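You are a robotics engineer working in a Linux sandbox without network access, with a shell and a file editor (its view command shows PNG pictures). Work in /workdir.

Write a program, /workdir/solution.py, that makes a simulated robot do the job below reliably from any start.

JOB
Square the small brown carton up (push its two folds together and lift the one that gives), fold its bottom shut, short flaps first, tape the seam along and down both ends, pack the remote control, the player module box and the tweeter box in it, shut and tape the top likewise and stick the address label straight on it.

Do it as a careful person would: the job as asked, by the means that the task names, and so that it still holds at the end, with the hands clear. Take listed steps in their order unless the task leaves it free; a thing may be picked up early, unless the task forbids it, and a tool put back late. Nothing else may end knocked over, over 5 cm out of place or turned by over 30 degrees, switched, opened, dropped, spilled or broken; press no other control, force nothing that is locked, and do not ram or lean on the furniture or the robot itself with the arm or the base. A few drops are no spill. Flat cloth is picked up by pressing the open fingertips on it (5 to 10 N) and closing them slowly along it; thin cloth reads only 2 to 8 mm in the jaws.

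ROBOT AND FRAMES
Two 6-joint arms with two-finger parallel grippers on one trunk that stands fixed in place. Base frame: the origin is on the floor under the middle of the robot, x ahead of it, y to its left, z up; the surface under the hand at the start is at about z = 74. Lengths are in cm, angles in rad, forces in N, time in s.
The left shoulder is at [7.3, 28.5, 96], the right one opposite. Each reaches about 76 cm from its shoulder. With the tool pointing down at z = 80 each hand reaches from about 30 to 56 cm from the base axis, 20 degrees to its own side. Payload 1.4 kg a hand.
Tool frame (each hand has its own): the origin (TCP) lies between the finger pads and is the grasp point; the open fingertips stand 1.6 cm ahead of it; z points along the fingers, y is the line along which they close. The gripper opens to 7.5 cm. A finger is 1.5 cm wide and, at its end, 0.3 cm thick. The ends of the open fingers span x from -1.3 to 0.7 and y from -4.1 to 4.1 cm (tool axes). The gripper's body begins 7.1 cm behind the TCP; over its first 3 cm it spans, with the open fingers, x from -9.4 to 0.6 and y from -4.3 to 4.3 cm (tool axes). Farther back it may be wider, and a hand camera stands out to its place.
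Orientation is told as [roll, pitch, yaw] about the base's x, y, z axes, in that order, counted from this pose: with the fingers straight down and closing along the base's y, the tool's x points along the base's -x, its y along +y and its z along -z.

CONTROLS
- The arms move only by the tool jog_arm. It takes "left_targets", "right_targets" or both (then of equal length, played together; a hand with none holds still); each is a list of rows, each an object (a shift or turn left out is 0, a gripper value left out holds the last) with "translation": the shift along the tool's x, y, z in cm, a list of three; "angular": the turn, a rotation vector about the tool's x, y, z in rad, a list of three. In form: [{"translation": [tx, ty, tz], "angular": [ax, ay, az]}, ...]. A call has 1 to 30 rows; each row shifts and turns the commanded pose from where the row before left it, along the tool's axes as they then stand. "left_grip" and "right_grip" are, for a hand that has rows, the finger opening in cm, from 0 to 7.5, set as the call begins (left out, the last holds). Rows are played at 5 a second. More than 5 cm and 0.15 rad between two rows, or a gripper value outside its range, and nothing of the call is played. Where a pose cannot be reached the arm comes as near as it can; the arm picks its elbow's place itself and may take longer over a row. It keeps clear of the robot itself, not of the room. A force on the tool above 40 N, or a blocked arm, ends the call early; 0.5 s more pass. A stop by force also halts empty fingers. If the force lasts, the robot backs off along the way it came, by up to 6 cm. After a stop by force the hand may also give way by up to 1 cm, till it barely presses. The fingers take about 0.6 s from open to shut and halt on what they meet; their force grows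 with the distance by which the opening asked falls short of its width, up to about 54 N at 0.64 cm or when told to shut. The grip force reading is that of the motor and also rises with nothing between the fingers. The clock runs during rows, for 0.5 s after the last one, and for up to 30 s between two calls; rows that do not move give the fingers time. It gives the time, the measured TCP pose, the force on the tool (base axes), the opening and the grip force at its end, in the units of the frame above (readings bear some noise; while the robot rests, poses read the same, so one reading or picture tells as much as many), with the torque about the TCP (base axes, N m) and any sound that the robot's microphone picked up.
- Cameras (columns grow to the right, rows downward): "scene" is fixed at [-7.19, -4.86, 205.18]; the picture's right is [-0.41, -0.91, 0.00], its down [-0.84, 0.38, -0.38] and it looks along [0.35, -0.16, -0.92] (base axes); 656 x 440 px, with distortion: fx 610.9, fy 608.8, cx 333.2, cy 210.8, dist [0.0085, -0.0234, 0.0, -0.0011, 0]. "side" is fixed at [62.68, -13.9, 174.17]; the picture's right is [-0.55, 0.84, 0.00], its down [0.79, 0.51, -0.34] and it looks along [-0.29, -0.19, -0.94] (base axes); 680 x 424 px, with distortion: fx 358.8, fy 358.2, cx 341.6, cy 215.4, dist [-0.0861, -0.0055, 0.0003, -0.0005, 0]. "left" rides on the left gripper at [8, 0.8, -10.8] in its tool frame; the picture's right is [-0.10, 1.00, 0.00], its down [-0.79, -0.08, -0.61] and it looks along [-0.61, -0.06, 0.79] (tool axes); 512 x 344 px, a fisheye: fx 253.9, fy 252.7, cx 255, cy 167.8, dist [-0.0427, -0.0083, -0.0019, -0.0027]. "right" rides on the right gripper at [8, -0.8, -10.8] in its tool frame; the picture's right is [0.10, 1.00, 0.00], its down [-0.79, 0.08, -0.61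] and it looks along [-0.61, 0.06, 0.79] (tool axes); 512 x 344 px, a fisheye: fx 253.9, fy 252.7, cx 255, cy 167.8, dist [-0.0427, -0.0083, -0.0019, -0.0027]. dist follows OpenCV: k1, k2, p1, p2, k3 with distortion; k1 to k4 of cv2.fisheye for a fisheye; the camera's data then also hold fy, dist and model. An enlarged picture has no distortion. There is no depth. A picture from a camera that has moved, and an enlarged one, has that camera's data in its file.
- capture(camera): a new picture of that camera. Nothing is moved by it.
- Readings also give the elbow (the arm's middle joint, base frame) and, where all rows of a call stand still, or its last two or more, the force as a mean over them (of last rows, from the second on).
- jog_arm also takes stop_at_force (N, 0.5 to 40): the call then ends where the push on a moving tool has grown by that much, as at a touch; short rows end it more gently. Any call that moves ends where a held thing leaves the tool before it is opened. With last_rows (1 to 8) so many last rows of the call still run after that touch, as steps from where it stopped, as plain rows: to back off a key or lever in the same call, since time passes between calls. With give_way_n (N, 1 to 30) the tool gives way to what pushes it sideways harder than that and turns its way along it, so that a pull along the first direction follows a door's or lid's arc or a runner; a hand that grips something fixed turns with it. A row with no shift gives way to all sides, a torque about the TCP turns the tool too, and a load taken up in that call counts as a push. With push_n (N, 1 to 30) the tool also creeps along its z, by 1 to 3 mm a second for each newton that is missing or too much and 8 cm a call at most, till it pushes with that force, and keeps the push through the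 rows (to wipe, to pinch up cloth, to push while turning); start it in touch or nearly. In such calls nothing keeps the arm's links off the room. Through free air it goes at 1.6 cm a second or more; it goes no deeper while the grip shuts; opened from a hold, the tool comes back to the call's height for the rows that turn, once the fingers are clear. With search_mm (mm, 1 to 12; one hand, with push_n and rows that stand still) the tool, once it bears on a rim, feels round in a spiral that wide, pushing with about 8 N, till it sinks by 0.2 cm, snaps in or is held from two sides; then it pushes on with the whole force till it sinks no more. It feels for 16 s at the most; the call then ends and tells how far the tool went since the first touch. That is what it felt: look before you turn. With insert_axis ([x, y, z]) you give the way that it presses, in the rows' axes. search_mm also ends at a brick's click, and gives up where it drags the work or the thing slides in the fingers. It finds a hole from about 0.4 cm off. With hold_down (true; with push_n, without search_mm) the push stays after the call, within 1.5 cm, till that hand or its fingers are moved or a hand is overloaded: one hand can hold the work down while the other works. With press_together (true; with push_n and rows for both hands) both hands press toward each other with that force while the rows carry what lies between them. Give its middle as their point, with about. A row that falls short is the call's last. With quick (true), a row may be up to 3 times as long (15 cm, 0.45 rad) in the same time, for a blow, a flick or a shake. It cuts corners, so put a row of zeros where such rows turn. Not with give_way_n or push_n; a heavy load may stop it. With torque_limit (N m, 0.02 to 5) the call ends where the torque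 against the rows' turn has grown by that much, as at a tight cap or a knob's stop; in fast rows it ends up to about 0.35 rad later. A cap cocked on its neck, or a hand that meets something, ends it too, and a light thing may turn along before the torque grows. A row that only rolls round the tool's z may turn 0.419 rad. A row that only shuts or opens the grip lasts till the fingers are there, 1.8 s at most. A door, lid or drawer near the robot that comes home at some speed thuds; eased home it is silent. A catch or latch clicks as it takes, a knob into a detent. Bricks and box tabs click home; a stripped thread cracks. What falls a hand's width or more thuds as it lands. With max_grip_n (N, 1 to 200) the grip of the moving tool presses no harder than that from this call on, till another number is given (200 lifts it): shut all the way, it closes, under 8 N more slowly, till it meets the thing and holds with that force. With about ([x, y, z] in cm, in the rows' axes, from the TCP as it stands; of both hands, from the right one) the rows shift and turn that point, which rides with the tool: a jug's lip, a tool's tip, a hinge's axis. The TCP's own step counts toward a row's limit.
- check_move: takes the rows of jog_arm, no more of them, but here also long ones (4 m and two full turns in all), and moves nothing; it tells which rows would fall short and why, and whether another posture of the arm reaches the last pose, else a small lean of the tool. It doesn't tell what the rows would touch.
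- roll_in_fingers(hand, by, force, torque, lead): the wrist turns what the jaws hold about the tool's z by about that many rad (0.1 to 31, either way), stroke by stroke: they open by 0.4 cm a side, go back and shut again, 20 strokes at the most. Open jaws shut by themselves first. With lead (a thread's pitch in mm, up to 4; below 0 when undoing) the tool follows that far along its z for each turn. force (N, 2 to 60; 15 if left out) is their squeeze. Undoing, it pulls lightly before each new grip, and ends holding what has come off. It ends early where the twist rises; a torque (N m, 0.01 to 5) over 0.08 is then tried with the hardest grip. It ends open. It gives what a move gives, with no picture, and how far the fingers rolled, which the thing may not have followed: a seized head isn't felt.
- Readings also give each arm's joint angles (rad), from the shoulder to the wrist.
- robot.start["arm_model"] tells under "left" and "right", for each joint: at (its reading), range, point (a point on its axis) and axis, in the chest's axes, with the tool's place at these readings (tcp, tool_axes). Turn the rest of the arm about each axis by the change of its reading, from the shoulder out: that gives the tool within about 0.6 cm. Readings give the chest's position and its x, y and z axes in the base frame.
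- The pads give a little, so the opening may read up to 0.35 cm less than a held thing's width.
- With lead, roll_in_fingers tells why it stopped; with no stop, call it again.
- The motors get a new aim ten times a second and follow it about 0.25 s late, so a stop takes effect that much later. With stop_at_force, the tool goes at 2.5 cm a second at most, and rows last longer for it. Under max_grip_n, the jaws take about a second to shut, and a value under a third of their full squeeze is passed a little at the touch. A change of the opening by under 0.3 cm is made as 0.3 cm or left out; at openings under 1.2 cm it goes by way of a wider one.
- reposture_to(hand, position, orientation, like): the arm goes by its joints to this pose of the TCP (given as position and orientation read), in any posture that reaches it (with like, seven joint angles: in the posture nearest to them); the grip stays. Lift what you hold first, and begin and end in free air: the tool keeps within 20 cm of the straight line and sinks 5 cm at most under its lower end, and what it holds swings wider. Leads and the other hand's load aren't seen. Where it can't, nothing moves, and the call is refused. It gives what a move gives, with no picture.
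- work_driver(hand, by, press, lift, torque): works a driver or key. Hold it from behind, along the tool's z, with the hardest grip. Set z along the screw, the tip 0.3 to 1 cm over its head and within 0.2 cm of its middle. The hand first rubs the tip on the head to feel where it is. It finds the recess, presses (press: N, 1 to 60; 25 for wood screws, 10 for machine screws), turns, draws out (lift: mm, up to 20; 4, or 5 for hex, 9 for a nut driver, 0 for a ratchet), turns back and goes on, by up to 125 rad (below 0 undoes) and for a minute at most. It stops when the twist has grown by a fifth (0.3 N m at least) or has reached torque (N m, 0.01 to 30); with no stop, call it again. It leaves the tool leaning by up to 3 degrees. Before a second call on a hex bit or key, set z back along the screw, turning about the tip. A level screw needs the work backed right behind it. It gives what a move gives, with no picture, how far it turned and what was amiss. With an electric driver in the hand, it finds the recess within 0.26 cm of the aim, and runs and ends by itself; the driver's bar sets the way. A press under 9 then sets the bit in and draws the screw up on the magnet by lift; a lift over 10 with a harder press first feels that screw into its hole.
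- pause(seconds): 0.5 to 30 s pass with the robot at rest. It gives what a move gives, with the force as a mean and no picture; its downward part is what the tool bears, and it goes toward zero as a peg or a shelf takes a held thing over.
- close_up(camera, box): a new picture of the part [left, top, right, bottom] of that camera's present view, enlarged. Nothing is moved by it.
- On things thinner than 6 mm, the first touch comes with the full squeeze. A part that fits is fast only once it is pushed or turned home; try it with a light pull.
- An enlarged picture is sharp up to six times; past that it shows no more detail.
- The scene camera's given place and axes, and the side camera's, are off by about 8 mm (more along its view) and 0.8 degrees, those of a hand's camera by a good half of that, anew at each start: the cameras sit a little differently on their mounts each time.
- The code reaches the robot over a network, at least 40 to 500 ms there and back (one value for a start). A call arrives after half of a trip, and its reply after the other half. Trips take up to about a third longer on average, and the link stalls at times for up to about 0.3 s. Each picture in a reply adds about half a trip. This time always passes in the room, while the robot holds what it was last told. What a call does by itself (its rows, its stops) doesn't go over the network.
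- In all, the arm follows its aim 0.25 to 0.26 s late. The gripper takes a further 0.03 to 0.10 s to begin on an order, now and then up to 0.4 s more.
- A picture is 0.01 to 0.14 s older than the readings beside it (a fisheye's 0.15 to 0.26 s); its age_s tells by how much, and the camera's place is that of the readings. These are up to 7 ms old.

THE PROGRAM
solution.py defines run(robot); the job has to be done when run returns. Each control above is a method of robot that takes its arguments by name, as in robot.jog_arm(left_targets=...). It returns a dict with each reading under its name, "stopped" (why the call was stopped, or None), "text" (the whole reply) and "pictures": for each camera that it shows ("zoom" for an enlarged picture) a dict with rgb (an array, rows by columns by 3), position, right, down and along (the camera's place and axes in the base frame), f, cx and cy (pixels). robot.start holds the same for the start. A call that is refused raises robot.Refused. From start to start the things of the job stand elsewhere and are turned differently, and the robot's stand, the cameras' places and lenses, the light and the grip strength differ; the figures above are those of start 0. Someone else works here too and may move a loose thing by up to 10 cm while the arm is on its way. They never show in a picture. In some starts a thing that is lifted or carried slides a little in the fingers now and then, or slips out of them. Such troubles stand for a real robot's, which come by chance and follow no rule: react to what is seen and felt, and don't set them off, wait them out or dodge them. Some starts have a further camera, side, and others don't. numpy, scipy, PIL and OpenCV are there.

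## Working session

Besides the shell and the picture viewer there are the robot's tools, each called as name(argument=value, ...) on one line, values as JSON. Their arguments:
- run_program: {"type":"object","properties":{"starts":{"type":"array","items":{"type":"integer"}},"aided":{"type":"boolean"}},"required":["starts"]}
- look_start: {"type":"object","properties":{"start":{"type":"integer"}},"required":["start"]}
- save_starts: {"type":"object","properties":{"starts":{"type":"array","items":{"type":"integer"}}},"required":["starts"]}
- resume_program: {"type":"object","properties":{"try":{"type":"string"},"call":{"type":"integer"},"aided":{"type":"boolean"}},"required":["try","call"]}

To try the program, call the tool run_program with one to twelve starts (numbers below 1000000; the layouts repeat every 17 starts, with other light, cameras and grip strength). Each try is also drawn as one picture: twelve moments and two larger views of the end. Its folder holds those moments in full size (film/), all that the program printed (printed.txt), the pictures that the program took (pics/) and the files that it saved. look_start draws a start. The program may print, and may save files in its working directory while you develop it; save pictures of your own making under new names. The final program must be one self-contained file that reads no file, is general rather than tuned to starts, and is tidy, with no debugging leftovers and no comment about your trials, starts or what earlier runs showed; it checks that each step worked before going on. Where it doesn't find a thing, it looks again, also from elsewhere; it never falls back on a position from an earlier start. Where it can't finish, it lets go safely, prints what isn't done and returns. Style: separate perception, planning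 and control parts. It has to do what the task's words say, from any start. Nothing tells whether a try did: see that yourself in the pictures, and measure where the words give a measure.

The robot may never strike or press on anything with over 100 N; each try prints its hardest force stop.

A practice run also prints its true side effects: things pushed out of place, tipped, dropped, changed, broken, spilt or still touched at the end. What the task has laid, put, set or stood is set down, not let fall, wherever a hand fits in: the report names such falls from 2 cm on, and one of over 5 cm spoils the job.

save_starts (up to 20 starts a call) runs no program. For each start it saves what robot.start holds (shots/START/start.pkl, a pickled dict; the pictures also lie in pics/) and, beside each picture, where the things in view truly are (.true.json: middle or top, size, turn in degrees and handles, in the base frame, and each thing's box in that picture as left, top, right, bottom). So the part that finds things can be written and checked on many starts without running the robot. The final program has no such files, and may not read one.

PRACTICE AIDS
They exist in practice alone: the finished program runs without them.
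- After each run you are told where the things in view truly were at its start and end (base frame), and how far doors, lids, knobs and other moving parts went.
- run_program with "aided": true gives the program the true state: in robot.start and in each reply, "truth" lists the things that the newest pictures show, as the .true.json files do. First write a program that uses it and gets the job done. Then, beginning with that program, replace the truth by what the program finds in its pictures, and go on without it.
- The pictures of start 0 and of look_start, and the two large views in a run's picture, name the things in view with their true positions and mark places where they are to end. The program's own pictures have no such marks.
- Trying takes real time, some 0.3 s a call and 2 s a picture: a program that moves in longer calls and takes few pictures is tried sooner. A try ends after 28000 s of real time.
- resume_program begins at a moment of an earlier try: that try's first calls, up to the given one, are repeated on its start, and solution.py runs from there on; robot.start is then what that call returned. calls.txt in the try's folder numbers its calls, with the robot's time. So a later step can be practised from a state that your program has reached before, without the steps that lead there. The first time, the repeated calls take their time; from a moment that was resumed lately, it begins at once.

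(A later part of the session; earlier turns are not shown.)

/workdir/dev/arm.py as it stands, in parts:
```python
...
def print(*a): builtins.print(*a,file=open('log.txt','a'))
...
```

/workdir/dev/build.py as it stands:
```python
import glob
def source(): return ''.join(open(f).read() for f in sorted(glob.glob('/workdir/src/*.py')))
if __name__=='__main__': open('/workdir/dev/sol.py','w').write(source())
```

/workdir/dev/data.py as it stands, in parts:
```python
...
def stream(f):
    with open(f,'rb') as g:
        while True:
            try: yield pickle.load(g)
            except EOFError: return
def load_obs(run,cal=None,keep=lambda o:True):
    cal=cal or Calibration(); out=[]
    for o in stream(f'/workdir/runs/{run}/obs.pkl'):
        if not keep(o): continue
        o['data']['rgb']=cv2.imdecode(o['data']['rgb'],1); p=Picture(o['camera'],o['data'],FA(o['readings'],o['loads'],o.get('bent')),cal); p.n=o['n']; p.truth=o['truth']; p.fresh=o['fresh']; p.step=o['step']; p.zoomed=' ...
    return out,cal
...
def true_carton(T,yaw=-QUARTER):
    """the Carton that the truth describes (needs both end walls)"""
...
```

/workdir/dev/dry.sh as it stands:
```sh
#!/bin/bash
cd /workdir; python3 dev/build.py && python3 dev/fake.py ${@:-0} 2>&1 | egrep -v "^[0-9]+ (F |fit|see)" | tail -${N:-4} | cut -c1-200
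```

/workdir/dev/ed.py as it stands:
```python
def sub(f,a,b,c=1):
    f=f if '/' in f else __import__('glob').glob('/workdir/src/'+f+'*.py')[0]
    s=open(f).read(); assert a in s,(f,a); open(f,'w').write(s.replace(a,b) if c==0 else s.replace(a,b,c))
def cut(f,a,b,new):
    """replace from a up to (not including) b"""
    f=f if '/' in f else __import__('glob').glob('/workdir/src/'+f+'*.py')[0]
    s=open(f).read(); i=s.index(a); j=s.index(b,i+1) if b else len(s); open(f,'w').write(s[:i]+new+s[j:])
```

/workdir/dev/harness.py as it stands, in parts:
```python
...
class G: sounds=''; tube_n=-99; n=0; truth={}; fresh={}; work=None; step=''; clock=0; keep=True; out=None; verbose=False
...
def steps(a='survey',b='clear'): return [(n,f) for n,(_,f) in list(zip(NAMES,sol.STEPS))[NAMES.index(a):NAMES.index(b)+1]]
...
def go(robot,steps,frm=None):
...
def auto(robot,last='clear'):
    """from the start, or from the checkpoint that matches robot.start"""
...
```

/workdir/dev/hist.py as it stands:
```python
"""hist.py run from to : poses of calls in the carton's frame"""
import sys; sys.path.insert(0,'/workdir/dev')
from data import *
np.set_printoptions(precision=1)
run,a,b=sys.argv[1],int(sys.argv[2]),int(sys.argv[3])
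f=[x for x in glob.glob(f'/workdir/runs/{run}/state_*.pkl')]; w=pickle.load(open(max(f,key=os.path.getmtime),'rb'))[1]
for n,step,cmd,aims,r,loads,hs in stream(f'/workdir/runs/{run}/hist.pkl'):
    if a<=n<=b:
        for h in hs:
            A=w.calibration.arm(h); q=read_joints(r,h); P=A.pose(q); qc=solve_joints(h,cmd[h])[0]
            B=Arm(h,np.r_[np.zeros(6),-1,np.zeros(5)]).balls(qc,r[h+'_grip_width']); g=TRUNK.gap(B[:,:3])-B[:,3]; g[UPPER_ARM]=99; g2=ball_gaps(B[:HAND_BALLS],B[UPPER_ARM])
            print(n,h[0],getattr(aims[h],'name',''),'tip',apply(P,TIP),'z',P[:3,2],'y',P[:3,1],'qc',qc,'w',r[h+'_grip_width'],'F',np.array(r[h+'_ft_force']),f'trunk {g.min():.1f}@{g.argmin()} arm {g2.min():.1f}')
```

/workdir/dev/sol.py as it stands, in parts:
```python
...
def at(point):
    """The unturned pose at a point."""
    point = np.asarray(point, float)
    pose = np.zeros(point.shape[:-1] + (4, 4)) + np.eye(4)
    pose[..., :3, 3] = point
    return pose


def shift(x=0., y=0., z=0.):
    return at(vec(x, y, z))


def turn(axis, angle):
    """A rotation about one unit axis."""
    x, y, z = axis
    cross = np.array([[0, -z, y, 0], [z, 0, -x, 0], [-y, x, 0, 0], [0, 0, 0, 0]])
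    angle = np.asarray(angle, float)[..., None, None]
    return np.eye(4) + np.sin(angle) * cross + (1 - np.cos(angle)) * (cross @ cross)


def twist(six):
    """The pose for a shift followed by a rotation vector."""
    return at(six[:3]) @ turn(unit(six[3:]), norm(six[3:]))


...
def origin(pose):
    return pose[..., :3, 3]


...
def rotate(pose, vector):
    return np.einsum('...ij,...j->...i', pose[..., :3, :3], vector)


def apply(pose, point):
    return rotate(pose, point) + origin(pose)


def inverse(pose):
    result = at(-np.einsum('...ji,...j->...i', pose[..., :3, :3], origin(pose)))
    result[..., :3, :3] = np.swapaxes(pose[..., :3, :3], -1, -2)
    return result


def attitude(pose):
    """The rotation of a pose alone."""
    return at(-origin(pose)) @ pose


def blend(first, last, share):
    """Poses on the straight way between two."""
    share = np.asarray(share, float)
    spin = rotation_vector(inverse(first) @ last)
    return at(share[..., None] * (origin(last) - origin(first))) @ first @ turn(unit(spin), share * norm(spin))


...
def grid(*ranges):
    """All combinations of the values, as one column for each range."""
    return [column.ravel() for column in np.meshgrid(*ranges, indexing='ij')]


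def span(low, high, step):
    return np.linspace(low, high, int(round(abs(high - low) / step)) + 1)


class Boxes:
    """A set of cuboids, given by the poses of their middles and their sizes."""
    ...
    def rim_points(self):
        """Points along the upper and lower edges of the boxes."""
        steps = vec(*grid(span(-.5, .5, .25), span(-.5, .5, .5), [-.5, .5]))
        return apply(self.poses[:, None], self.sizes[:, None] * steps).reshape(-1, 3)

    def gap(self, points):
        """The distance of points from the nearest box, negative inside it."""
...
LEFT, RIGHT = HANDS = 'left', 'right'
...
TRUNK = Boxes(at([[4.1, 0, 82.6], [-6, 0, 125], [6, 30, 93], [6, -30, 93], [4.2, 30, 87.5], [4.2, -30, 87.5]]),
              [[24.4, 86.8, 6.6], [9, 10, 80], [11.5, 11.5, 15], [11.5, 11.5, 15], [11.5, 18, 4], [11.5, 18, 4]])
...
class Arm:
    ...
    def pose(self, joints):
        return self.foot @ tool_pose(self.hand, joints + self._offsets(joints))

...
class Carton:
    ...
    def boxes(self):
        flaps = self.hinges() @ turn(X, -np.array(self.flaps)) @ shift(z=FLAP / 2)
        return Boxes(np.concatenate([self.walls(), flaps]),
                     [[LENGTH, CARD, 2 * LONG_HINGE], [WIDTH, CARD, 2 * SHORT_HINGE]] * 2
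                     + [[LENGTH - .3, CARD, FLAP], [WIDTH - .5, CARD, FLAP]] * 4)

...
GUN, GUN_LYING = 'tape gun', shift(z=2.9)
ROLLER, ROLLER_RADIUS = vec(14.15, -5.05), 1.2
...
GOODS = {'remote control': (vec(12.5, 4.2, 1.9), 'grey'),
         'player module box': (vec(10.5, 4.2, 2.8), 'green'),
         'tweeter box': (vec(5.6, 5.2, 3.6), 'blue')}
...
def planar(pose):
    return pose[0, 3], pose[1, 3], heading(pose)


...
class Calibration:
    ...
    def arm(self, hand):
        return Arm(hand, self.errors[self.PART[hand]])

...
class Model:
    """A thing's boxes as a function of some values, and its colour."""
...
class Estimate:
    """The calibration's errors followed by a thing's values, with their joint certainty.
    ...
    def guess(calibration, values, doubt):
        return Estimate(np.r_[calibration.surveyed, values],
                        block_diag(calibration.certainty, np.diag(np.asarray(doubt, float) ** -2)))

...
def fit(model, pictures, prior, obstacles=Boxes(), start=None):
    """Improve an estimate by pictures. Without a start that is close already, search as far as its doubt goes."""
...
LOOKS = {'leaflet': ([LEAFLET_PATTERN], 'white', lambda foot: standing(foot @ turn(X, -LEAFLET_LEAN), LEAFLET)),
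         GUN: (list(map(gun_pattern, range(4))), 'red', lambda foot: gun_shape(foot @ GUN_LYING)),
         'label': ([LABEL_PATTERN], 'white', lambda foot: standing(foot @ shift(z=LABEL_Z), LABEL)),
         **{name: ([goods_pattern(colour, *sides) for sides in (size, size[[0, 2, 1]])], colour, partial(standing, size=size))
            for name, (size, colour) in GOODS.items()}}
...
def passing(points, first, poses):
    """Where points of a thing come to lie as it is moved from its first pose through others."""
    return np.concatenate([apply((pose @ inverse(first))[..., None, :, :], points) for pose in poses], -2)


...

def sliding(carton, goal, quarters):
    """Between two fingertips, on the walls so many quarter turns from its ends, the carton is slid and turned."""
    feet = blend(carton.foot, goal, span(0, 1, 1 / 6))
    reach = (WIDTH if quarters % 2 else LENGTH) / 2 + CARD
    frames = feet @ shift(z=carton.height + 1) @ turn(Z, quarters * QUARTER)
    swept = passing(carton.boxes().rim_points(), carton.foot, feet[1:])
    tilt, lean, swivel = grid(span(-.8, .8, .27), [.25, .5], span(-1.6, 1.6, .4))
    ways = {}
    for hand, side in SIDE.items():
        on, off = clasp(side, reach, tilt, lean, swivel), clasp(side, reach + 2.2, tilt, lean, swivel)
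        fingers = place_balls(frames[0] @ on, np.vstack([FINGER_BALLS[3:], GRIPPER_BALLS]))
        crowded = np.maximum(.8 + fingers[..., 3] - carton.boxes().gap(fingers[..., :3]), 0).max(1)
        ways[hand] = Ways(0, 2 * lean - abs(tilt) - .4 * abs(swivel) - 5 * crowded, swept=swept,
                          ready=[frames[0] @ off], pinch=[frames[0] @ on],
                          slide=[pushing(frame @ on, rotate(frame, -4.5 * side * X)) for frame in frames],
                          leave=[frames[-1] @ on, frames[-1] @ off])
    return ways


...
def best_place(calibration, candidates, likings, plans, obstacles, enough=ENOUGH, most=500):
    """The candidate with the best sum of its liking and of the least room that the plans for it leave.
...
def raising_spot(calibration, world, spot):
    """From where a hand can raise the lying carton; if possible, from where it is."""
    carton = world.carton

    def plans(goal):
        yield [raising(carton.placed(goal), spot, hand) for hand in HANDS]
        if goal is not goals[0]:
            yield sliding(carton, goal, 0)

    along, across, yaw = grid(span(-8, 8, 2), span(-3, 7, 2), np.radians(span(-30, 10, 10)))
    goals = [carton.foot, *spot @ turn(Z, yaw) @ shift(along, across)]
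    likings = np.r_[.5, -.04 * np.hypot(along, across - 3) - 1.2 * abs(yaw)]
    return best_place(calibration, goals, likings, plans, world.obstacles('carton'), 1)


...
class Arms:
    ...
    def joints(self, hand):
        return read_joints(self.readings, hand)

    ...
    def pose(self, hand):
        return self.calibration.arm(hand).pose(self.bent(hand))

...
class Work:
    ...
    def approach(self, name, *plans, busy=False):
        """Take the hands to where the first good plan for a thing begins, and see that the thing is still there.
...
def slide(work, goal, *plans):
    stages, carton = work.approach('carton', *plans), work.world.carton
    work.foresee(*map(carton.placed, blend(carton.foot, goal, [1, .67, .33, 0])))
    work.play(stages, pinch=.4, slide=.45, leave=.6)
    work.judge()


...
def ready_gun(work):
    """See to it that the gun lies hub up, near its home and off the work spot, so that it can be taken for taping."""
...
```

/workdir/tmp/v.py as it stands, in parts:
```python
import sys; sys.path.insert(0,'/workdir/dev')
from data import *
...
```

View /workdir/tmp/a.png

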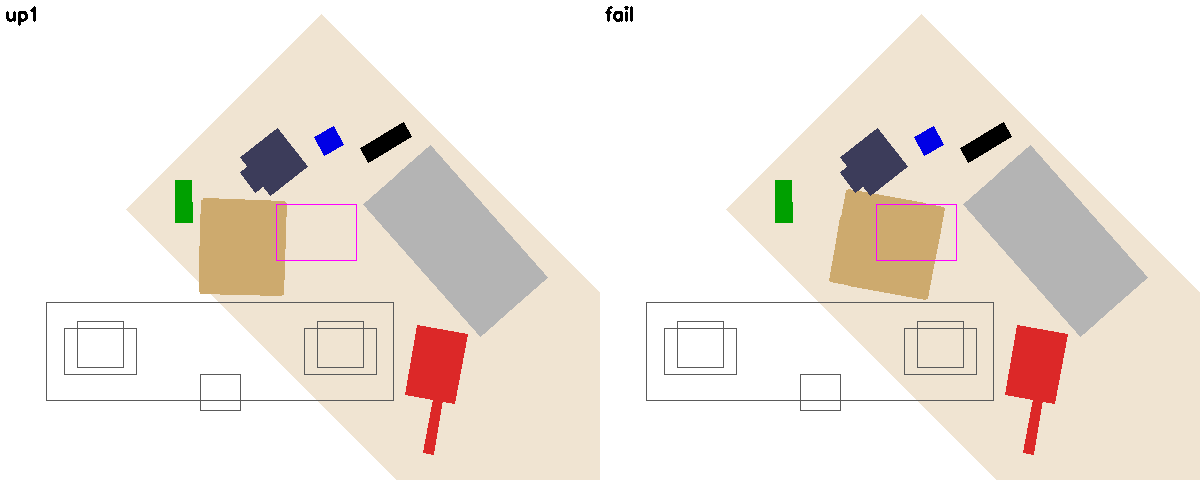

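```bash
cd /workdir; cp solution.py tmp/sol_gunfake.py; cat > tmp/e1.py <<'E'
import sys; sys.path.insert(0,'/workdir/dev')
from ed import *
sub('d2','''def sliding(carton, goal, quarters):
    """Between two fingertips, on the walls so many quarter turns from its ends, the carton is slid and turned."""
    feet = blend(carton.foot, goal, span(0, 1, 1 / 6))
''','''def swerving(carton, goal, obstacles):
    """Poses of the carton's foot on its way to a goal. They leave the straight way where that passes close to something."""
    feet, obstacles = blend(carton.foot, goal, span(0, 1, 1 / 6)), obstacles + TRUNK
    x, y, yaw = grid(span(-3, 3, 1), span(-3, 3, 1), span(-.3, .3, .15))
    for foot in feet[1:-1]:
        rim = passing(carton.boxes().rim_points(), carton.foot, [foot])
        if obstacles.gap(rim).min() < 1.2:
            others = foot @ shift(x, y) @ turn(Z, yaw)
            gaps = obstacles.gap(passing(rim[obstacles.gap(rim) < 8], foot, [others])).min(1)
            foot[:] = others[np.argmax(np.minimum(gaps, 1.5) - .15 * np.hypot(x, y) - 2 * abs(yaw))]
    return feet


def sliding(carton, goal, quarters, obstacles=Boxes()):
    """Between two fingertips, on the walls so many quarter turns from its ends, the carton is slid and turned."""
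    feet = swerving(carton, goal, obstacles)
''')
sub('d3',"""            yield sliding(carton, goal, 0)

""","""            yield sliding(carton, goal, 0, world.obstacles('carton'))

""")
sub('g3',"""    stages, carton = work.approach('carton', *plans), work.world.carton
""","""    obstacles = work.world.obstacles('carton', *GOODS)
    stages, carton = work.approach('carton', *(partial(plan, obstacles=obstacles) for plan in plans)), work.world.carton
""")
sub('d3',"sliding(carton, goal, 0, world.obstacles('carton'))","sliding(carton, goal, 0, obstacles)")
sub('d3','''if possible, from where it is."""
    carton = world.carton
''','''if possible, from where it is."""
    carton, obstacles = world.carton, world.obstacles('carton', *GOODS)
''')
sub('d3',"best_place(calibration, goals, likings, plans, world.obstacles('carton'), 1)","best_place(calibration, goals, likings, plans, obstacles, 1)")
E
python3 tmp/e1.py; cat > solution.py <<'E'
import sys; sys.path.insert(0,'/workdir/dev')
from harness import *
G.abort=False; G.patience=5; G.tight=.6; G.show=('width','held','done','shows_tape')
def run(robot):
    auto(robot,'seal1')
E
N=14 dev/dry.sh 15; grep -n "== fail" -B3 runs/069_start2/log.txt | cut -c1-150; python3 - <<'E'
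import sys; sys.path.insert(0,'/workdir/dev')
from harness import *
for s in (2,3):
    n,w,T=pickle.load(open(f'/workdir/runs/069_start{s}/state_fail.pkl','rb')); print(n,w.arms.loads,w.world.held,w.arms.readings['clock'],planar(w.gun_home),planar(w.world.places[GUN]),w.world.carton.flaps[:4])
E
```

```text
8 siding twee r [42 -5] [54 -30] 0s
11 width 5.20 12
17 siding remo r [37 -14] [57 -42] 0s
20 width 4.20 12
33 == square t=80 cpu=42
33 tight square carto lift -0.15 r:obst:lower1@36
45 == up1 t=112 cpu=42
49 TROUBLE there is no clear way for the hands stand_up:2796 raise_up:2770 ap:38 approach:2393 go_to:2417 travel:2472
57 width 0.20 12
62 == seal1 t=151 cpu=64
66 width 0.20 0.20 12 12
84 width 0.20 12
117 width 2.20 12
135 == end t=319 cpu=66
42-471 see tape * [10.9 -15.5 -166.8]
43-471 TROUBLE there is no place with enough room seal:2816 ready_gun:2772 gun_stand:1964 best_place:1842
44-471 FAIL RuntimeError dev patience persist:2955
45:471 == fail t=482 cpu=87
471 {} set() 481.6 (np.float64(35.19817394279795), np.float64(-37.123382932140316), np.float64(0.11613855398422086)) (np.float64(58.42322651546079), np.float64(-68.79496468277861), np.float64(-0.9210258780905133)) (np.float64(0.938115436611902), np.float64(1.531536339878888), np.float64(0.9323935032204097), np.float64(1.2738012439807094))
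432 {} set() 690.1 (np.float64(11.75959591308301), np.float64(-70.00190538081316), np.float64(-0.8551954992105842)) (np.float64(-20.168006479116094), np.float64(-94.92976453212755), np.float64(-1.1231523868207665)) (np.float64(0.8707963267948966), np.float64(1.536456400061815), np.float64(0.9309982910460385), np.float64(1.4657473728033539))
```

```bash
cd /workdir; cat > solution.py <<'E'
import sys; sys.path.insert(0,'/workdir/dev')
from harness import *
G.abort=False; G.patience=4; G.tight=.6; G.show=('width','held','done','shows_tape'); G.snap=('seal1.lower','seal1.leave')
def lose(w):
    w.world.lost.add(GUN); w.world.places[GUN]=w.gun_stand=w.gun_home; ready_gun(w); G.snap=()
def run(robot):
    G.snap=('x.lower','x.leave')
    go(robot,[('x',lose)]+steps('seal1','seal1'),frm=('069_start2' if robot.start['clock']<600 else '069_start3','fail'))
E
python3 dev/build.py
```

```text
(no output)
```

resume_program(try="069_start3", call=432, aided=true)

```text
start 3: the program ran to its end; ended at 943 s after 146 calls; force stops 0; side effects: none; picture: runs/070_start3/film.png
truly, at the start (base frame, cm): small brown carton middle [31.3, -29.7, 74.2], turned -128.0 degrees; remote control middle [50.2, -2.2, 74.9], turned 154.0 degrees; small brown carton inside top [28.0, -27.2, 81.3], turned -128.0 degrees; player module box middle [51.5, -24.2, 75.4], turned -39.0 degrees; tweeter box middle [37.8, -10.9, 75.8], turned -35.0 degrees; address label middle [62.4, -16.9, 81.5], turned -120.0 degrees; small brown carton left wall middle [33.1, -27.3, 74.8], turned to 2.0 degrees (shut 90.0, open 0.0); small brown carton left top flap middle [39.5, -32.2, 74.8], turned to 0.0 degrees (shut 90.0, open 0.0); small brown carton front top flap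 middle [37.9, -34.8, 74.2], turned to 0.0 degrees (shut 90.0, open 0.0); small brown carton back wall middle [22.8, -40.8, 75.1], turned to 178.0 degrees (shut 90.0, open 0.0); small brown carton left bottom flap middle [26.8, -22.5, 74.8], turned to 0.0 degrees (shut 90.0, open 0.0); small brown carton front bottom flap middle [24.6, -24.6, 74.2], turned to 0.0 degrees (shut 90.0, open 0.0); small brown carton back top flap middle [29.4, -45.9, 75.1], turned to 0.0 degrees (shut 90.0, open 0.0); small brown carton back bottom flap middle [16.1, -35.7, 75.1], turned to 0.0 degrees (shut 90.0, open 0.0); carton leaflet middle [55.5, -58.3, 87.3], turned -134.0 degrees; label feeder middle [65.2, -18.5, 77.7], turned -120.0 degrees
truly, at the end (base frame, cm): small brown carton middle [33.8, -21.5, 85.9], turned -99.0 degrees; remote control middle [50.2, -2.2, 74.9], turned 154.0 degrees; small brown carton inside top [40.9, -22.7, 90.1], turned -99.0 degrees; player module box middle [56.4, -3.4, 75.4], turned 60.0 degrees; tweeter box middle [42.1, 3.0, 75.8], turned -120.0 degrees; address label middle [62.4, -16.9, 81.5], turned -120.0 degrees; small brown carton left bottom flap middle [41.8, -16.5, 90.3], turned to 90.0 degrees (shut 90.0, open 0.0); small brown carton left wall middle [42.5, -13.0, 85.9], turned to 87.5 degrees (shut 90.0, open 0.0); small brown carton right bottom flap middle [39.9, -29.6, 90.3], turned to 90.0 degrees (shut 90.0, open 0.0); small brown carton right wall middle [39.1, -33.1, 85.9], turned to 87.5 degrees (shut 90.0, open 0.0); small brown carton front bottom flap middle [37.3, -22.1, 90.7], turned to 90.3 degrees (shut 90.0, open 0.0); small brown carton back bottom flap middle [44.3, -23.9, 90.6], turned to 90.3 degrees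 (shut 90.0, open 0.0); small brown carton left top flap middle [42.4, -13.0, 77.9], turned to -0.0 degrees (shut 90.0, open 0.0); small brown carton back wall middle [47.8, -24.5, 85.8], turned to 92.5 degrees (shut 90.0, open 0.0); small brown carton right top flap middle [39.1, -33.0, 77.9], turned to -0.1 degrees (shut 90.0, open 0.0); small brown carton front top flap middle [33.7, -21.5, 77.5], turned to -0.8 degrees (shut 90.0, open 0.0)
truly, parts that move: small brown carton left wall turns from 90 (shut) to 0 (open) degrees: 2 at the start, 2 to 135 on the way, 87.5 at the end; small brown carton left top flap turns from 90 (shut) to 0 (open) degrees: 0 at the start, 0 to 0 on the way, -0 at the end; small brown carton front top flap turns from 90 (shut) to 0 (open) degrees: 0 at the start, -6.6 to 7.8 on the way, -0.8 at the end; small brown carton back wall turns from 90 (shut) to 0 (open) degrees: 178 at the start, 45 to 178 on the way, 92.5 at the end; small brown carton left bottom flap turns from 90 (shut) to 0 (open) degrees: 0 at the start, 0 to 130.3 on the way, 90 at the end; small brown carton front bottom flap turns from 90 (shut) to 0 (open) degrees: 0 at the start, -1.3 to 90.4 on the way, 90.3 at the end; small brown carton back top flap turns from 90 (shut) to 0 (open) degrees: 0 at the start, -1.7 to 18.8 on the way, 8.8 at the end; small brown carton back bottom flap turns from 90 (shut) to 0 (open) degrees: 0 at the start, -9.8 to 90.3 on the way, 90.3 at the end
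```

```bash
cd /workdir; cut -c1-160 runs/070_start3/log.txt; cat dev/obs.py | head -20
```

```text
432 == x t=698 cpu=1
438 see tape L None
444 see tape L None
444 see tape L* moved21 rest3 [-0.5 0.8 3.1]
455 width 2.20 26.80
467 see tape L None
472 see tape L moved5 rest1 [-0.2 2.3 0.9]
477 see tape [-0.2 2.5 0.7]
482 width 5.43 26.00
493 see tape L rest0 [-0 -0.2 -0.8]
493 done Kb53 Fb53
493 == seal1 t=799 cpu=18
541 width 2.17 54.80
543 held tape [0.2 -0.1] 1.00 [0.1 0.1 -0]
548 held tape [0 -0.1] -0.00 [-0.2 -0 -0.4]
554 displace [1 0.9 0] 2.15
560 held tape [0.1 0] 0.00 [0.1 -0.3 -0.5]
563 held tape [0 -0] -0.00 [-0.1 0 0.2]
578 shows_tape True
578 done r.rr.r.s [40.8 -23.1 11.9] y-100 r90 Rw88
578 == end t=940 cpu=31
"""obs.py run cols width calls... : montage of recorded pictures by call number"""
import sys; sys.path.insert(0,'/workdir/dev')
from data import *
run,cols,w=sys.argv[1],int(sys.argv[2]),int(sys.argv[3]); ns=[]
for a in sys.argv[4:]:
    ns+=list(range(int(a.split('-')[0]),int(a.split('-')[-1])+1))
ims=[]
for o in stream(f'/workdir/runs/{run}/obs.pkl'):
    if o['n'] in ns:
        im=cv2.imdecode(o['data']['rgb'],1); h=int(w*.75); s=min(w/im.shape[1],h/im.shape[0]); im=cv2.resize(im,None,fx=s,fy=s,interpolation=cv2.INTER_AREA)[:h,:w]
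        c=np.zeros((h,w,3),np.uint8); c[:im.shape[0],:im.shape[1]]=im; cv2.putText(c,str(o['n']),(3,14),0,.5,(255,255,0),1); ims.append(c)
montage(ims,cols,w)
```

```bash
cd /workdir; python3 - <<'E'
import sys; sys.path.insert(0,'/workdir/dev')
from harness import *
n,w,T=pickle.load(open(f'/workdir/runs/070_start3/state_end.pkl','rb')); print(np.round(planar(w.gun_home),2),np.round(planar(w.world.places[GUN]),2))
E
sed -n '/== seal1/,$p' runs/069_start5/log.txt | head -48 | cut -c1-120
```

```text
[ 11.8 -70.   -0.9] [ 14.3 -61.8  -2.5]
197 == seal1 t=294 cpu=59
220 judge 0.39 0.40 0.53 [-0.2 -0.2 -0.3]
223 see tape [-1.2 0.6 -0.3]
252 fit leriscsi 0.50 [-0.5 -0.5 -1.2] sh87 [-2 92 0 92]
284 fit leriscsi 0.61 [-0.7 -0.4 -0.7] sh89 [29 88 90 83]
304 see tape [-0.8 0.7 0.5]
309 see tape [-0.8 0.7 0.2]
312 held tape [-0.1 0.5] -5.00 [-1 0.4 -0.9]
318 held tape [-0.1 0.2] -1.00 [1.2 0 0.3]
330 held tape [-0 0] -0.00 [1.3 -0.4 0.3]
334 held tape [-0 0.1] 0.00 [-0.6 0.3 -1.4]
340 flaps [56 90 50 90] true [56 90 50 90]
352 judge 0.60 [-0.7 -0.2 -1]
354 see tape [-0.8 0.5 -0]
372 fit leriscsi 0.63 [-0.7 -0.4 -0.5] sh88 [54 90 90 90]
387 see tape [-0.8 0.6 0.6]
392 see tape [-0.9 0.7 -0.1]
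395 held tape [-0.1 0.5] -5.00 [-0.9 0.3 -1.1]
401 held tape [-0.1 0.1] -1.00 [1.2 0.1 0.3]
407 fit lescsi 0.62 [-0.5 -0.5 -1.5] sh89 [90 90 89 90]
413 held tape [-0 0.1] 0.00 [1.3 -0.2 0.3]
417 held tape [-0 0] -0.00 [-0.7 0.3 -1.4]
423 flaps [56 90 50 84] true [56 90 50 84]
427 see tape [-0.8 0.5 0.6]
432 fit leriscsi 0.48 [-0.6 -0.3 -0.2] sh89 [53 90 54 84]
445 fit leriscsi 0.65 [-0.7 -0.3 -0.6] sh88 [53 90 90 84]
460 see tape [-0.9 0.5 0.6]
465 see tape [-0.9 0.6 0.5]
468 held tape [-0.2 0.6] -3.00 [-1 0.2 -0.8]
474 held tape [-0 -0.1] -4.00 [1.2 0.1 0.3]
486 held tape [-0.1 0.1] 2.00 [1.3 -0.2 0.3]
490 held tape [-0 0.2] 1.00 [-0.8 0.3 -1.3]
496 flaps [56 90 50 84] true [56 90 50 84]
500 see tape [-0.8 0.6 0.5]
505 fit leriscsi 0.47 [-0.7 -0.3 -0.4] sh89 [53 90 54 85]
518 fit leriscsi 0.63 [-0.7 -0.4 -0.9] sh89 [55 90 90 84]
533 see tape [-0.9 0.5 0.6]
538 see tape [-0.9 0.7 -0.4]
541 held tape [-0.1 0.6] -3.00 [-1 0.4 -0.8]
547 held tape [-0 0] -3.00 [1.2 0.1 0.4]
559 held tape [-0 -0] -0.00 [1.4 -0.4 0.4]
563 held tape [-0 -0] -1.00 [-0.9 0.3 -1.3]
566 TROUBLE the tape does not stick all along seal:2821
577 see tape [-0.8 0.4 0.6]
582 fit leriscsi 0.46 [-0.9 -0.2 -0.1] sh90 [54 88 60 87]
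595 fit leriscsi 0.64 [-0.7 -0.3 -0.8] sh89 [53 88 90 88]
606 fit leriscsi 0.59 [-0.4 -0.6 -1.6] sh89 [90 90 90 90]
611 see tape [-0.8 0.6 1.1]
```

```bash
cd /workdir; python3 dev/hist.py 069_start5 318 329 | cut -c1-200; head -12 dev/roller.py; python3 dev/roller.py 069_start5 2>&1 | head -9 | cut -c1-170; python3 dev/roller.py 069_start9 2>&1 | head -9 | cut -c1-170
```

```text
319 r ready tip [ 41.8 -22.4 103.2] z [ 0.9  0.  -0.5] y [-0.   1.  -0.1] qc [ 0.4 -0.4  2.3  0.1  0.3  0.1] w 2.18 F [-0.4  0.5 -5.3] trunk 14.3@30 arm 13.9
320 l brace tip [37.8 -2.3 90.8] z [ 0.  -0.7 -0.7] y [ 1.   0.1 -0. ] qc [-0.6  0.4  1.9  0.6  0.5  0.7] w 4.0 F [ 0.9  3.1 18.6] trunk 12.9@9 arm 16.7
320 r touch tip [ 41.6 -18.9 103.2] z [ 0.9  0.  -0.5] y [-0.1  1.  -0.1] qc [ 0.4 -0.4  2.3  0.1  0.4  0.1] w 2.2 F [ 2.2 -3.8 -0.7] trunk 13.7@30 arm 13.8
321 l press tip [37.8 -1.9 90.6] z [ 0.  -0.7 -0.7] y [ 1.   0.1 -0. ] qc [-0.6  0.4  1.9  0.6  0.5  0.7] w 4.0 F [ 1.7 -1.6 19.1] trunk 13.5@9 arm 16.8
321 r climb tip [ 41.5 -16.8 111.7] z [ 0.9  0.  -0.5] y [-0.   1.  -0.1] qc [ 0.5 -0.4  2.2  0.   0.3  0.4] w 2.2 F [-1.5 -1.7 -7.6] trunk 15.3@41 arm 14.4
325 r climb tip [ 41.4 -16.7 111.6] z [ 0.9  0.  -0.5] y [-0.   1.  -0.1] qc [ 0.6 -0.3  1.8  0.5  0.5  0.3] w 2.2 F [ 0.5 -1.3 -5.6] trunk 16.1@41 arm 17.1
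326 r press tip [ 41.1 -11.7 110.3] z [ 0.9  0.  -0.5] y [-0.   1.  -0.1] qc [ 0.6 -0.3  1.8  0.5  0.6  0.3] w 2.18 F [ 0.5 -3.   7.5] trunk 16.1@41 arm 17.1
327 l leave tip [37.9 10.4 98.3] z [ 0.  -0.7 -0.7] y [ 1.   0.1 -0. ] qc [-0.6  0.4  1.9  0.6  0.5  0.7] w 4.0 F [ 4.2 -0.5  0.4] trunk 13.0@9 arm 16.7
328 r roll tip [ 41.   -7.4 109.4] z [ 0.9  0.1 -0.5] y [-0.   1.   0.1] qc [ 0.7 -0.2  1.9  0.7  0.6  0.4] w 2.18 F [ 0.5 -2.3  7.8] trunk 15.1@30 arm 17.0
329 r cut tip [ 40.8  -7.1 119.4] z [ 0.9  0.1 -0.5] y [-0.   1.   0.1] qc [ 0.8 -0.1  1.9  0.6  0.6  0.5] w 2.18 F [-0.9 -2.4 -9. ] trunk 16.8@30 arm 16.8
"""roller.py run a b: the roller in the carton's frame, by the arm model"""
import sys; sys.path.insert(0,'/workdir/dev')
from data import *
np.set_printoptions(precision=1)
run,a,b=sys.argv[1],int(sys.argv[2]),int(sys.argv[3])
fits=[f for f in stream(f'/workdir/runs/{run}/fits.pkl') if f[0]<=a]; c,cal=fits[-1][7],fits[-1][6]
held=[h for h in stream(f'/workdir/runs/{run}/held.pkl') if h[0]<=a][-1][-1]
T=dict(stream(f'/workdir/runs/{run}/truth.pkl')); I=inverse(c.top); R=apply(held@GUN_LYING,ROLLER)
heard={int(l.split()[0]):l.split('heard:')[1].strip() for l in open(f'/workdir/runs/{run}/log.txt') if 'heard' in l}
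for n,step,cmd,aims,r,loads,hs in stream(f'/workdir/runs/{run}/hist.pkl'):
    if a<=n<=b and RIGHT in hs:
        q=read_joints(r,RIGHT); A=aims[RIGHT]; W=A.wrench+wrench_at(A.pose,apply(held@GUN_LYING,GUN_BALANCE),GUN_WEIGHT*Z); P=cal.arm(RIGHT).pose(q-FLEX*deflection(RIGHT,q,W))
Traceback (most recent call last):
  File "/workdir/dev/roller.py", line 5, in <module>
    run,a,b=sys.argv[1],int(sys.argv[2]),int(sys.argv[3])
                            ~~~~~~~~^^^
IndexError: list index out of range
Traceback (most recent call last):
  File "/workdir/dev/roller.py", line 5, in <module>
    run,a,b=sys.argv[1],int(sys.argv[2]),int(sys.argv[3])
                            ~~~~~~~~^^^
IndexError: list index out of range
```

```bash
cd /workdir; python3 dev/roller.py 069_start5 319 329 | cut -c1-170; python3 - <<'E'
import sys; sys.path.insert(0,'/workdir/dev')
from data import *
for n,step,cmd,aims,r,loads,hs in stream(f'/workdir/runs/069_start5/hist.pkl'):
    if 305<=n<=560 and ('rip' in r['text'].replace('grip','') or 'snap' in r['text'] or 'reach' in r['text']): print(n,re.findall(r'.{0,30}(?:\brip|snap|reach).{0,80}',r['text']))
E
python3 dev/obs.py 069_start5 3 440 322-324 330
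```

```text
319 ready aim [14.6 -0.  -6. ] is [14.8  0.1 -5.8] gun err [-0.4 -1.1 -0.4] carton [-0.3  0.6 -4.9] 
320 touch aim [11.6 -0.  -6. ] is [12.5 -0.3 -6. ] gun err [-0.7 -0.9 -0.2] carton [-0.3  0.4 -4.9] 
321 climb aim [ 8.8 -0.   2.3] is [9.  0.3 2.7] gun err [-0.3 -1.2 -0.4] carton [-0.3  0.4 -4.9] 
325 climb aim [ 8.8 -0.1  2.3] is [8.9 0.1 2.7] gun err [-0.2 -1.2 -0.4] carton [-0.3  0.4 -4.9] 
326 press aim [ 4.  -0.1  1.2] is [3.3 1.1 2.7] gun err [-0.1 -1.6 -1.4] carton [-0.3  0.4 -4.9] 
328 roll aim [-4.  -0.1  1.2] is [-4.5  1.1  2.9] gun err [-0.  -1.6 -1.5] carton [-0.3  0.4 -4.9] 
329 cut aim [-4.5 -0.1 11. ] is [-4.3 -0.  11.2] gun err [-0.6 -1.2 -0.4] carton  Traceback (most recent call last):
  File "<stdin>", line 4, in <module>
KeyError: 'text'
```

View /workdir/tmp/a.png

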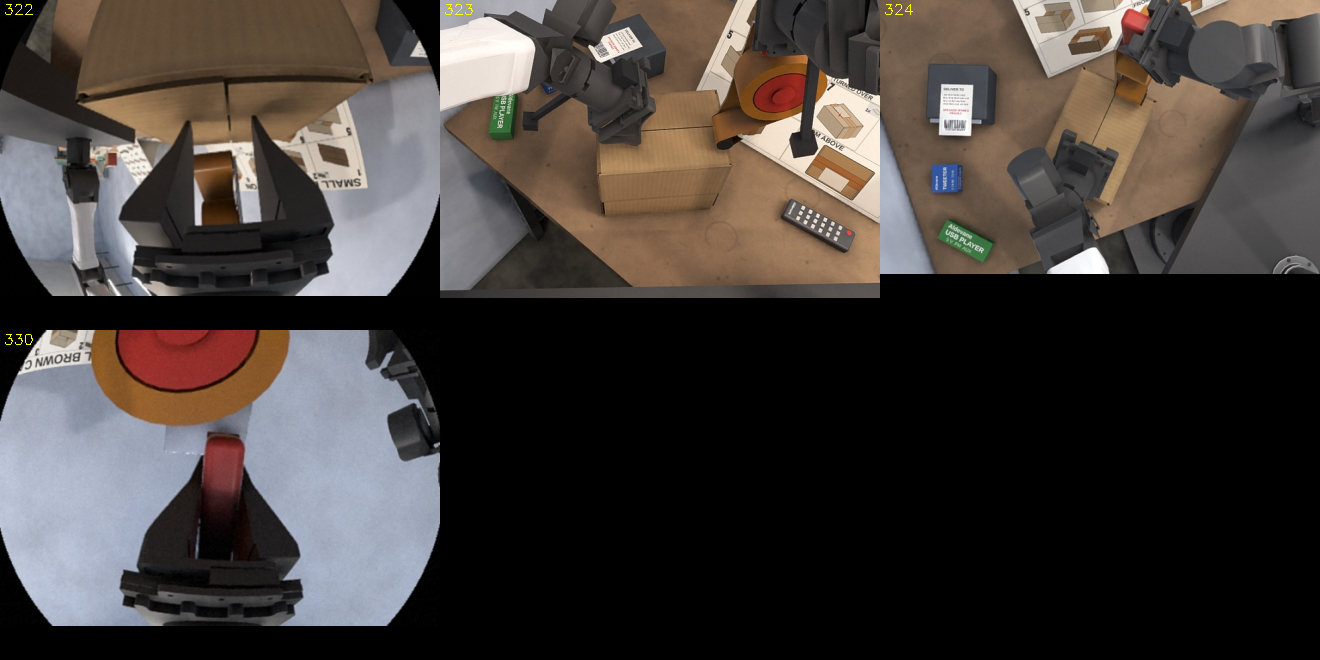

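```bash
cd /workdir; cat >> src/c5_things.py <<'E'


def fit_carried(world, name, expected, pictures, calibration):
    """Where cameras in the room see a thing in a hand, near its pose by the arm's readings."""
    def moved(*motion):
        return at(origin(expected)) @ twist(np.array(motion)) @ attitude(expected)

    _, colour, shape = LOOKS[name]
    for picture in pictures:
        picture.loads = {}
    estimate = fit(Model(lambda *motion: shape(moved(*motion)), colour), pictures,
                   Estimate.guess(calibration, np.zeros(6), [1, 1, .5, .015, .015, .015]), world.obstacles())
    return moved(*estimate.values) if estimate.support > .4 else expected
E
python3 dev/build.py; cat > tmp/fc.py <<'E'
import sys; sys.path.insert(0,'/workdir/dev')
from data import *
import sol
np.set_printoptions(precision=1,floatmode='fixed',sign=' ')
_f=sol.fit
def f(*a):
    global E; E=_f(*a); return E
sol.fit=f
for d in sorted(glob.glob('/workdir/runs/069_start*'))+sorted(glob.glob('/workdir/runs/065_start*')):
    run=d.split('/')[-1]
    if not os.path.exists(d+'/held.pkl'): continue
    F=list(stream(d+'/fits.pkl')); Hh=list(stream(d+'/held.pkl')); T=dict(stream(d+'/truth.pkl')); last=-9; k=0
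    for n,step,cmd,aims,r,loads,hs in stream(d+'/hist.pkl'):
        if RIGHT in hs and getattr(aims[RIGHT],'stage',step.split('.')[-1])=='climb' and n>last+8:
            last=n; k+=1
            if k not in (1,3) : continue
            fs=[f for f in F if f[0]<=n+4][-1]; c,cal,W=fs[7],fs[6],fs[5]; W.lost=set(); W.carton=c; held=[h for h in Hh if h[0]<=n][-1][-1]
            P,_=load_obs(run,cal,lambda o:n<o['n']<=n+4)
            exp=cal.arm(RIGHT).pose(P[0].joints[RIGHT])@held; t=T[n]['red tape gun'] if 'red tape gun' in T[n] else None
            if t is None: continue
            tc=true_carton({**T[n]}) if 'C left wall' in T[n] and 'C right wall' in T[n] else None
            I=inverse(attitude(c.foot)); e=rotate(I,np.array(t['centre'])-origin(exp@GUN_LYING)); out=[]
            if tc: e=e-rotate(I,apply(tc.foot,10*X)-apply(c.foot,10*X))
            for cams in (('scene',),('scene','side')):
                g=fit_carried(W,GUN,exp,[p for p in P if p.camera in cams],cal); out+=[rotate(I,origin(g@GUN_LYING)-origin(exp@GUN_LYING)),'%.1f'%rotate(I,apply(g@GUN_LYING,ROLLER)-apply(exp@GUN_LYING,ROLLER))[1],'%.2f'%E.support]
            print(run[1:3],run[9:].ljust(2),n,e,'' if tc else '?',*out)
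E
python3 tmp/fc.py 2>&1 | tail -30
```

```text
(no output)
```

```bash
cd /workdir; sed -n '17,28p;84,112p' dev/harness.py | cut -c1-250
```

```text
    def note(s,r):
        G.clock=r.get('clock',G.clock)
        if r.get('truth'): G.fresh={t['name'].replace('small brown carton','C').strip():t for t in r.get('truth',[])}; G.truth.update({k:t for k,t in G.fresh.items() if k not in('C right wall','C left wall')}); walls()
    def call(s,name,k):
        G.n+=1; r=getattr(s.r,name)(**k); s.note(r)
        extra=[l.split('(the readings')[0].replace('the arm would meet','meets').replace('stopped in row','stop') for l in r.get('text','').splitlines() if l.strip() and not l.startswith(('clock','left_','right_','chest','left joints','right joints',
        extra=[l for l in extra if 'stops so far' not in l]
        if len(extra)==1 and extra[0].startswith('heard') and set(extra[0][7:].split(', '))<={'rip','snap'}: G.sounds+=''.join(w[0] for w in extra[0][7:].split(', '))+'.'; extra=[]
        if extra and name not in('capture','close_up'): log('TEXT',' / '.join(extra).replace(' hand out of reach, approached as far as the arm can','').replace('; the commanded pose is now the measured one','')[:130])
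        if name=='jog_arm':
            a=G.work.arms; pickle.dump((G.n,G.step,dict(a.commands),dict(a.aims),{k:v for k,v in r.items() if k not in('pictures','text','truth')},list(a.loads),[h for h in HANDS if h+'_targets' in k]),open('hist.pkl','ab')); pickle.dump((G.n,G.fresh
        return r
def chosen_(ways,numbers):
    out={}
    for name,st in _chosen(ways,numbers).items():
        out[name]=st
        for aims in st.values():
            for a in aims: a.name=name
    return out
def displace_(stages,hand,motion):
    if norm(origin(motion@stages['ready'][hand][0].pose)-origin(stages['ready'][hand][0].pose))>.9: log('displace',origin(motion@stages['ready'][hand][0].pose)-origin(stages['ready'][hand][0].pose),DEG(heading(motion)))
    for name,ways in stages.items():
        ways[hand]=[replace(a,pose=motion@a.pose) for a in ways[hand]]
        for a in ways[hand]: a.name=name
sol.displace=displace_
def move_(self,ways,*a,**k):
    name=getattr(next(iter(ways.values()))[-1],'name','') if 'grips' not in k else 'grip'
    n=max(map(len,ways.values()))
    if G.pushing: name='push%.1f'%norm(list(ways.values())[-1][-1].wrench[:3])
    if n>1 and G.step+'.'+name in G.split:
        for i in range(n-1): _move(self,{h:w[min(i,len(w)-1):][:1] for h,w in ways.items()},*a,**k); report(' .',ways)
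        ways={h:w[-1:] for h,w in ways.items()}
    try: return _move(self,ways,*a,**k)
    finally:
        if name and (name in G.show or 'all' in G.show or G.step in G.show): report(name,ways)
        if getattr(G,'abort',0) and not getattr(G,'dry',0) and G.tube_n==G.n and G.step.startswith('seal') and name in('press','fold','roll','climb','ease','finish'):
            o=off(G.work.world,'carton')
            if norm(o[:2])>5 or abs(o[2])>20: raise RuntimeError('dev abort')
        if name and (name in G.snap or G.step+'.'+name in G.snap): G.work.watch('carton')
sol.chosen=chosen_; Arms.move=move_; G.show=G.snap=G.split=()
_push=Arms.push
```

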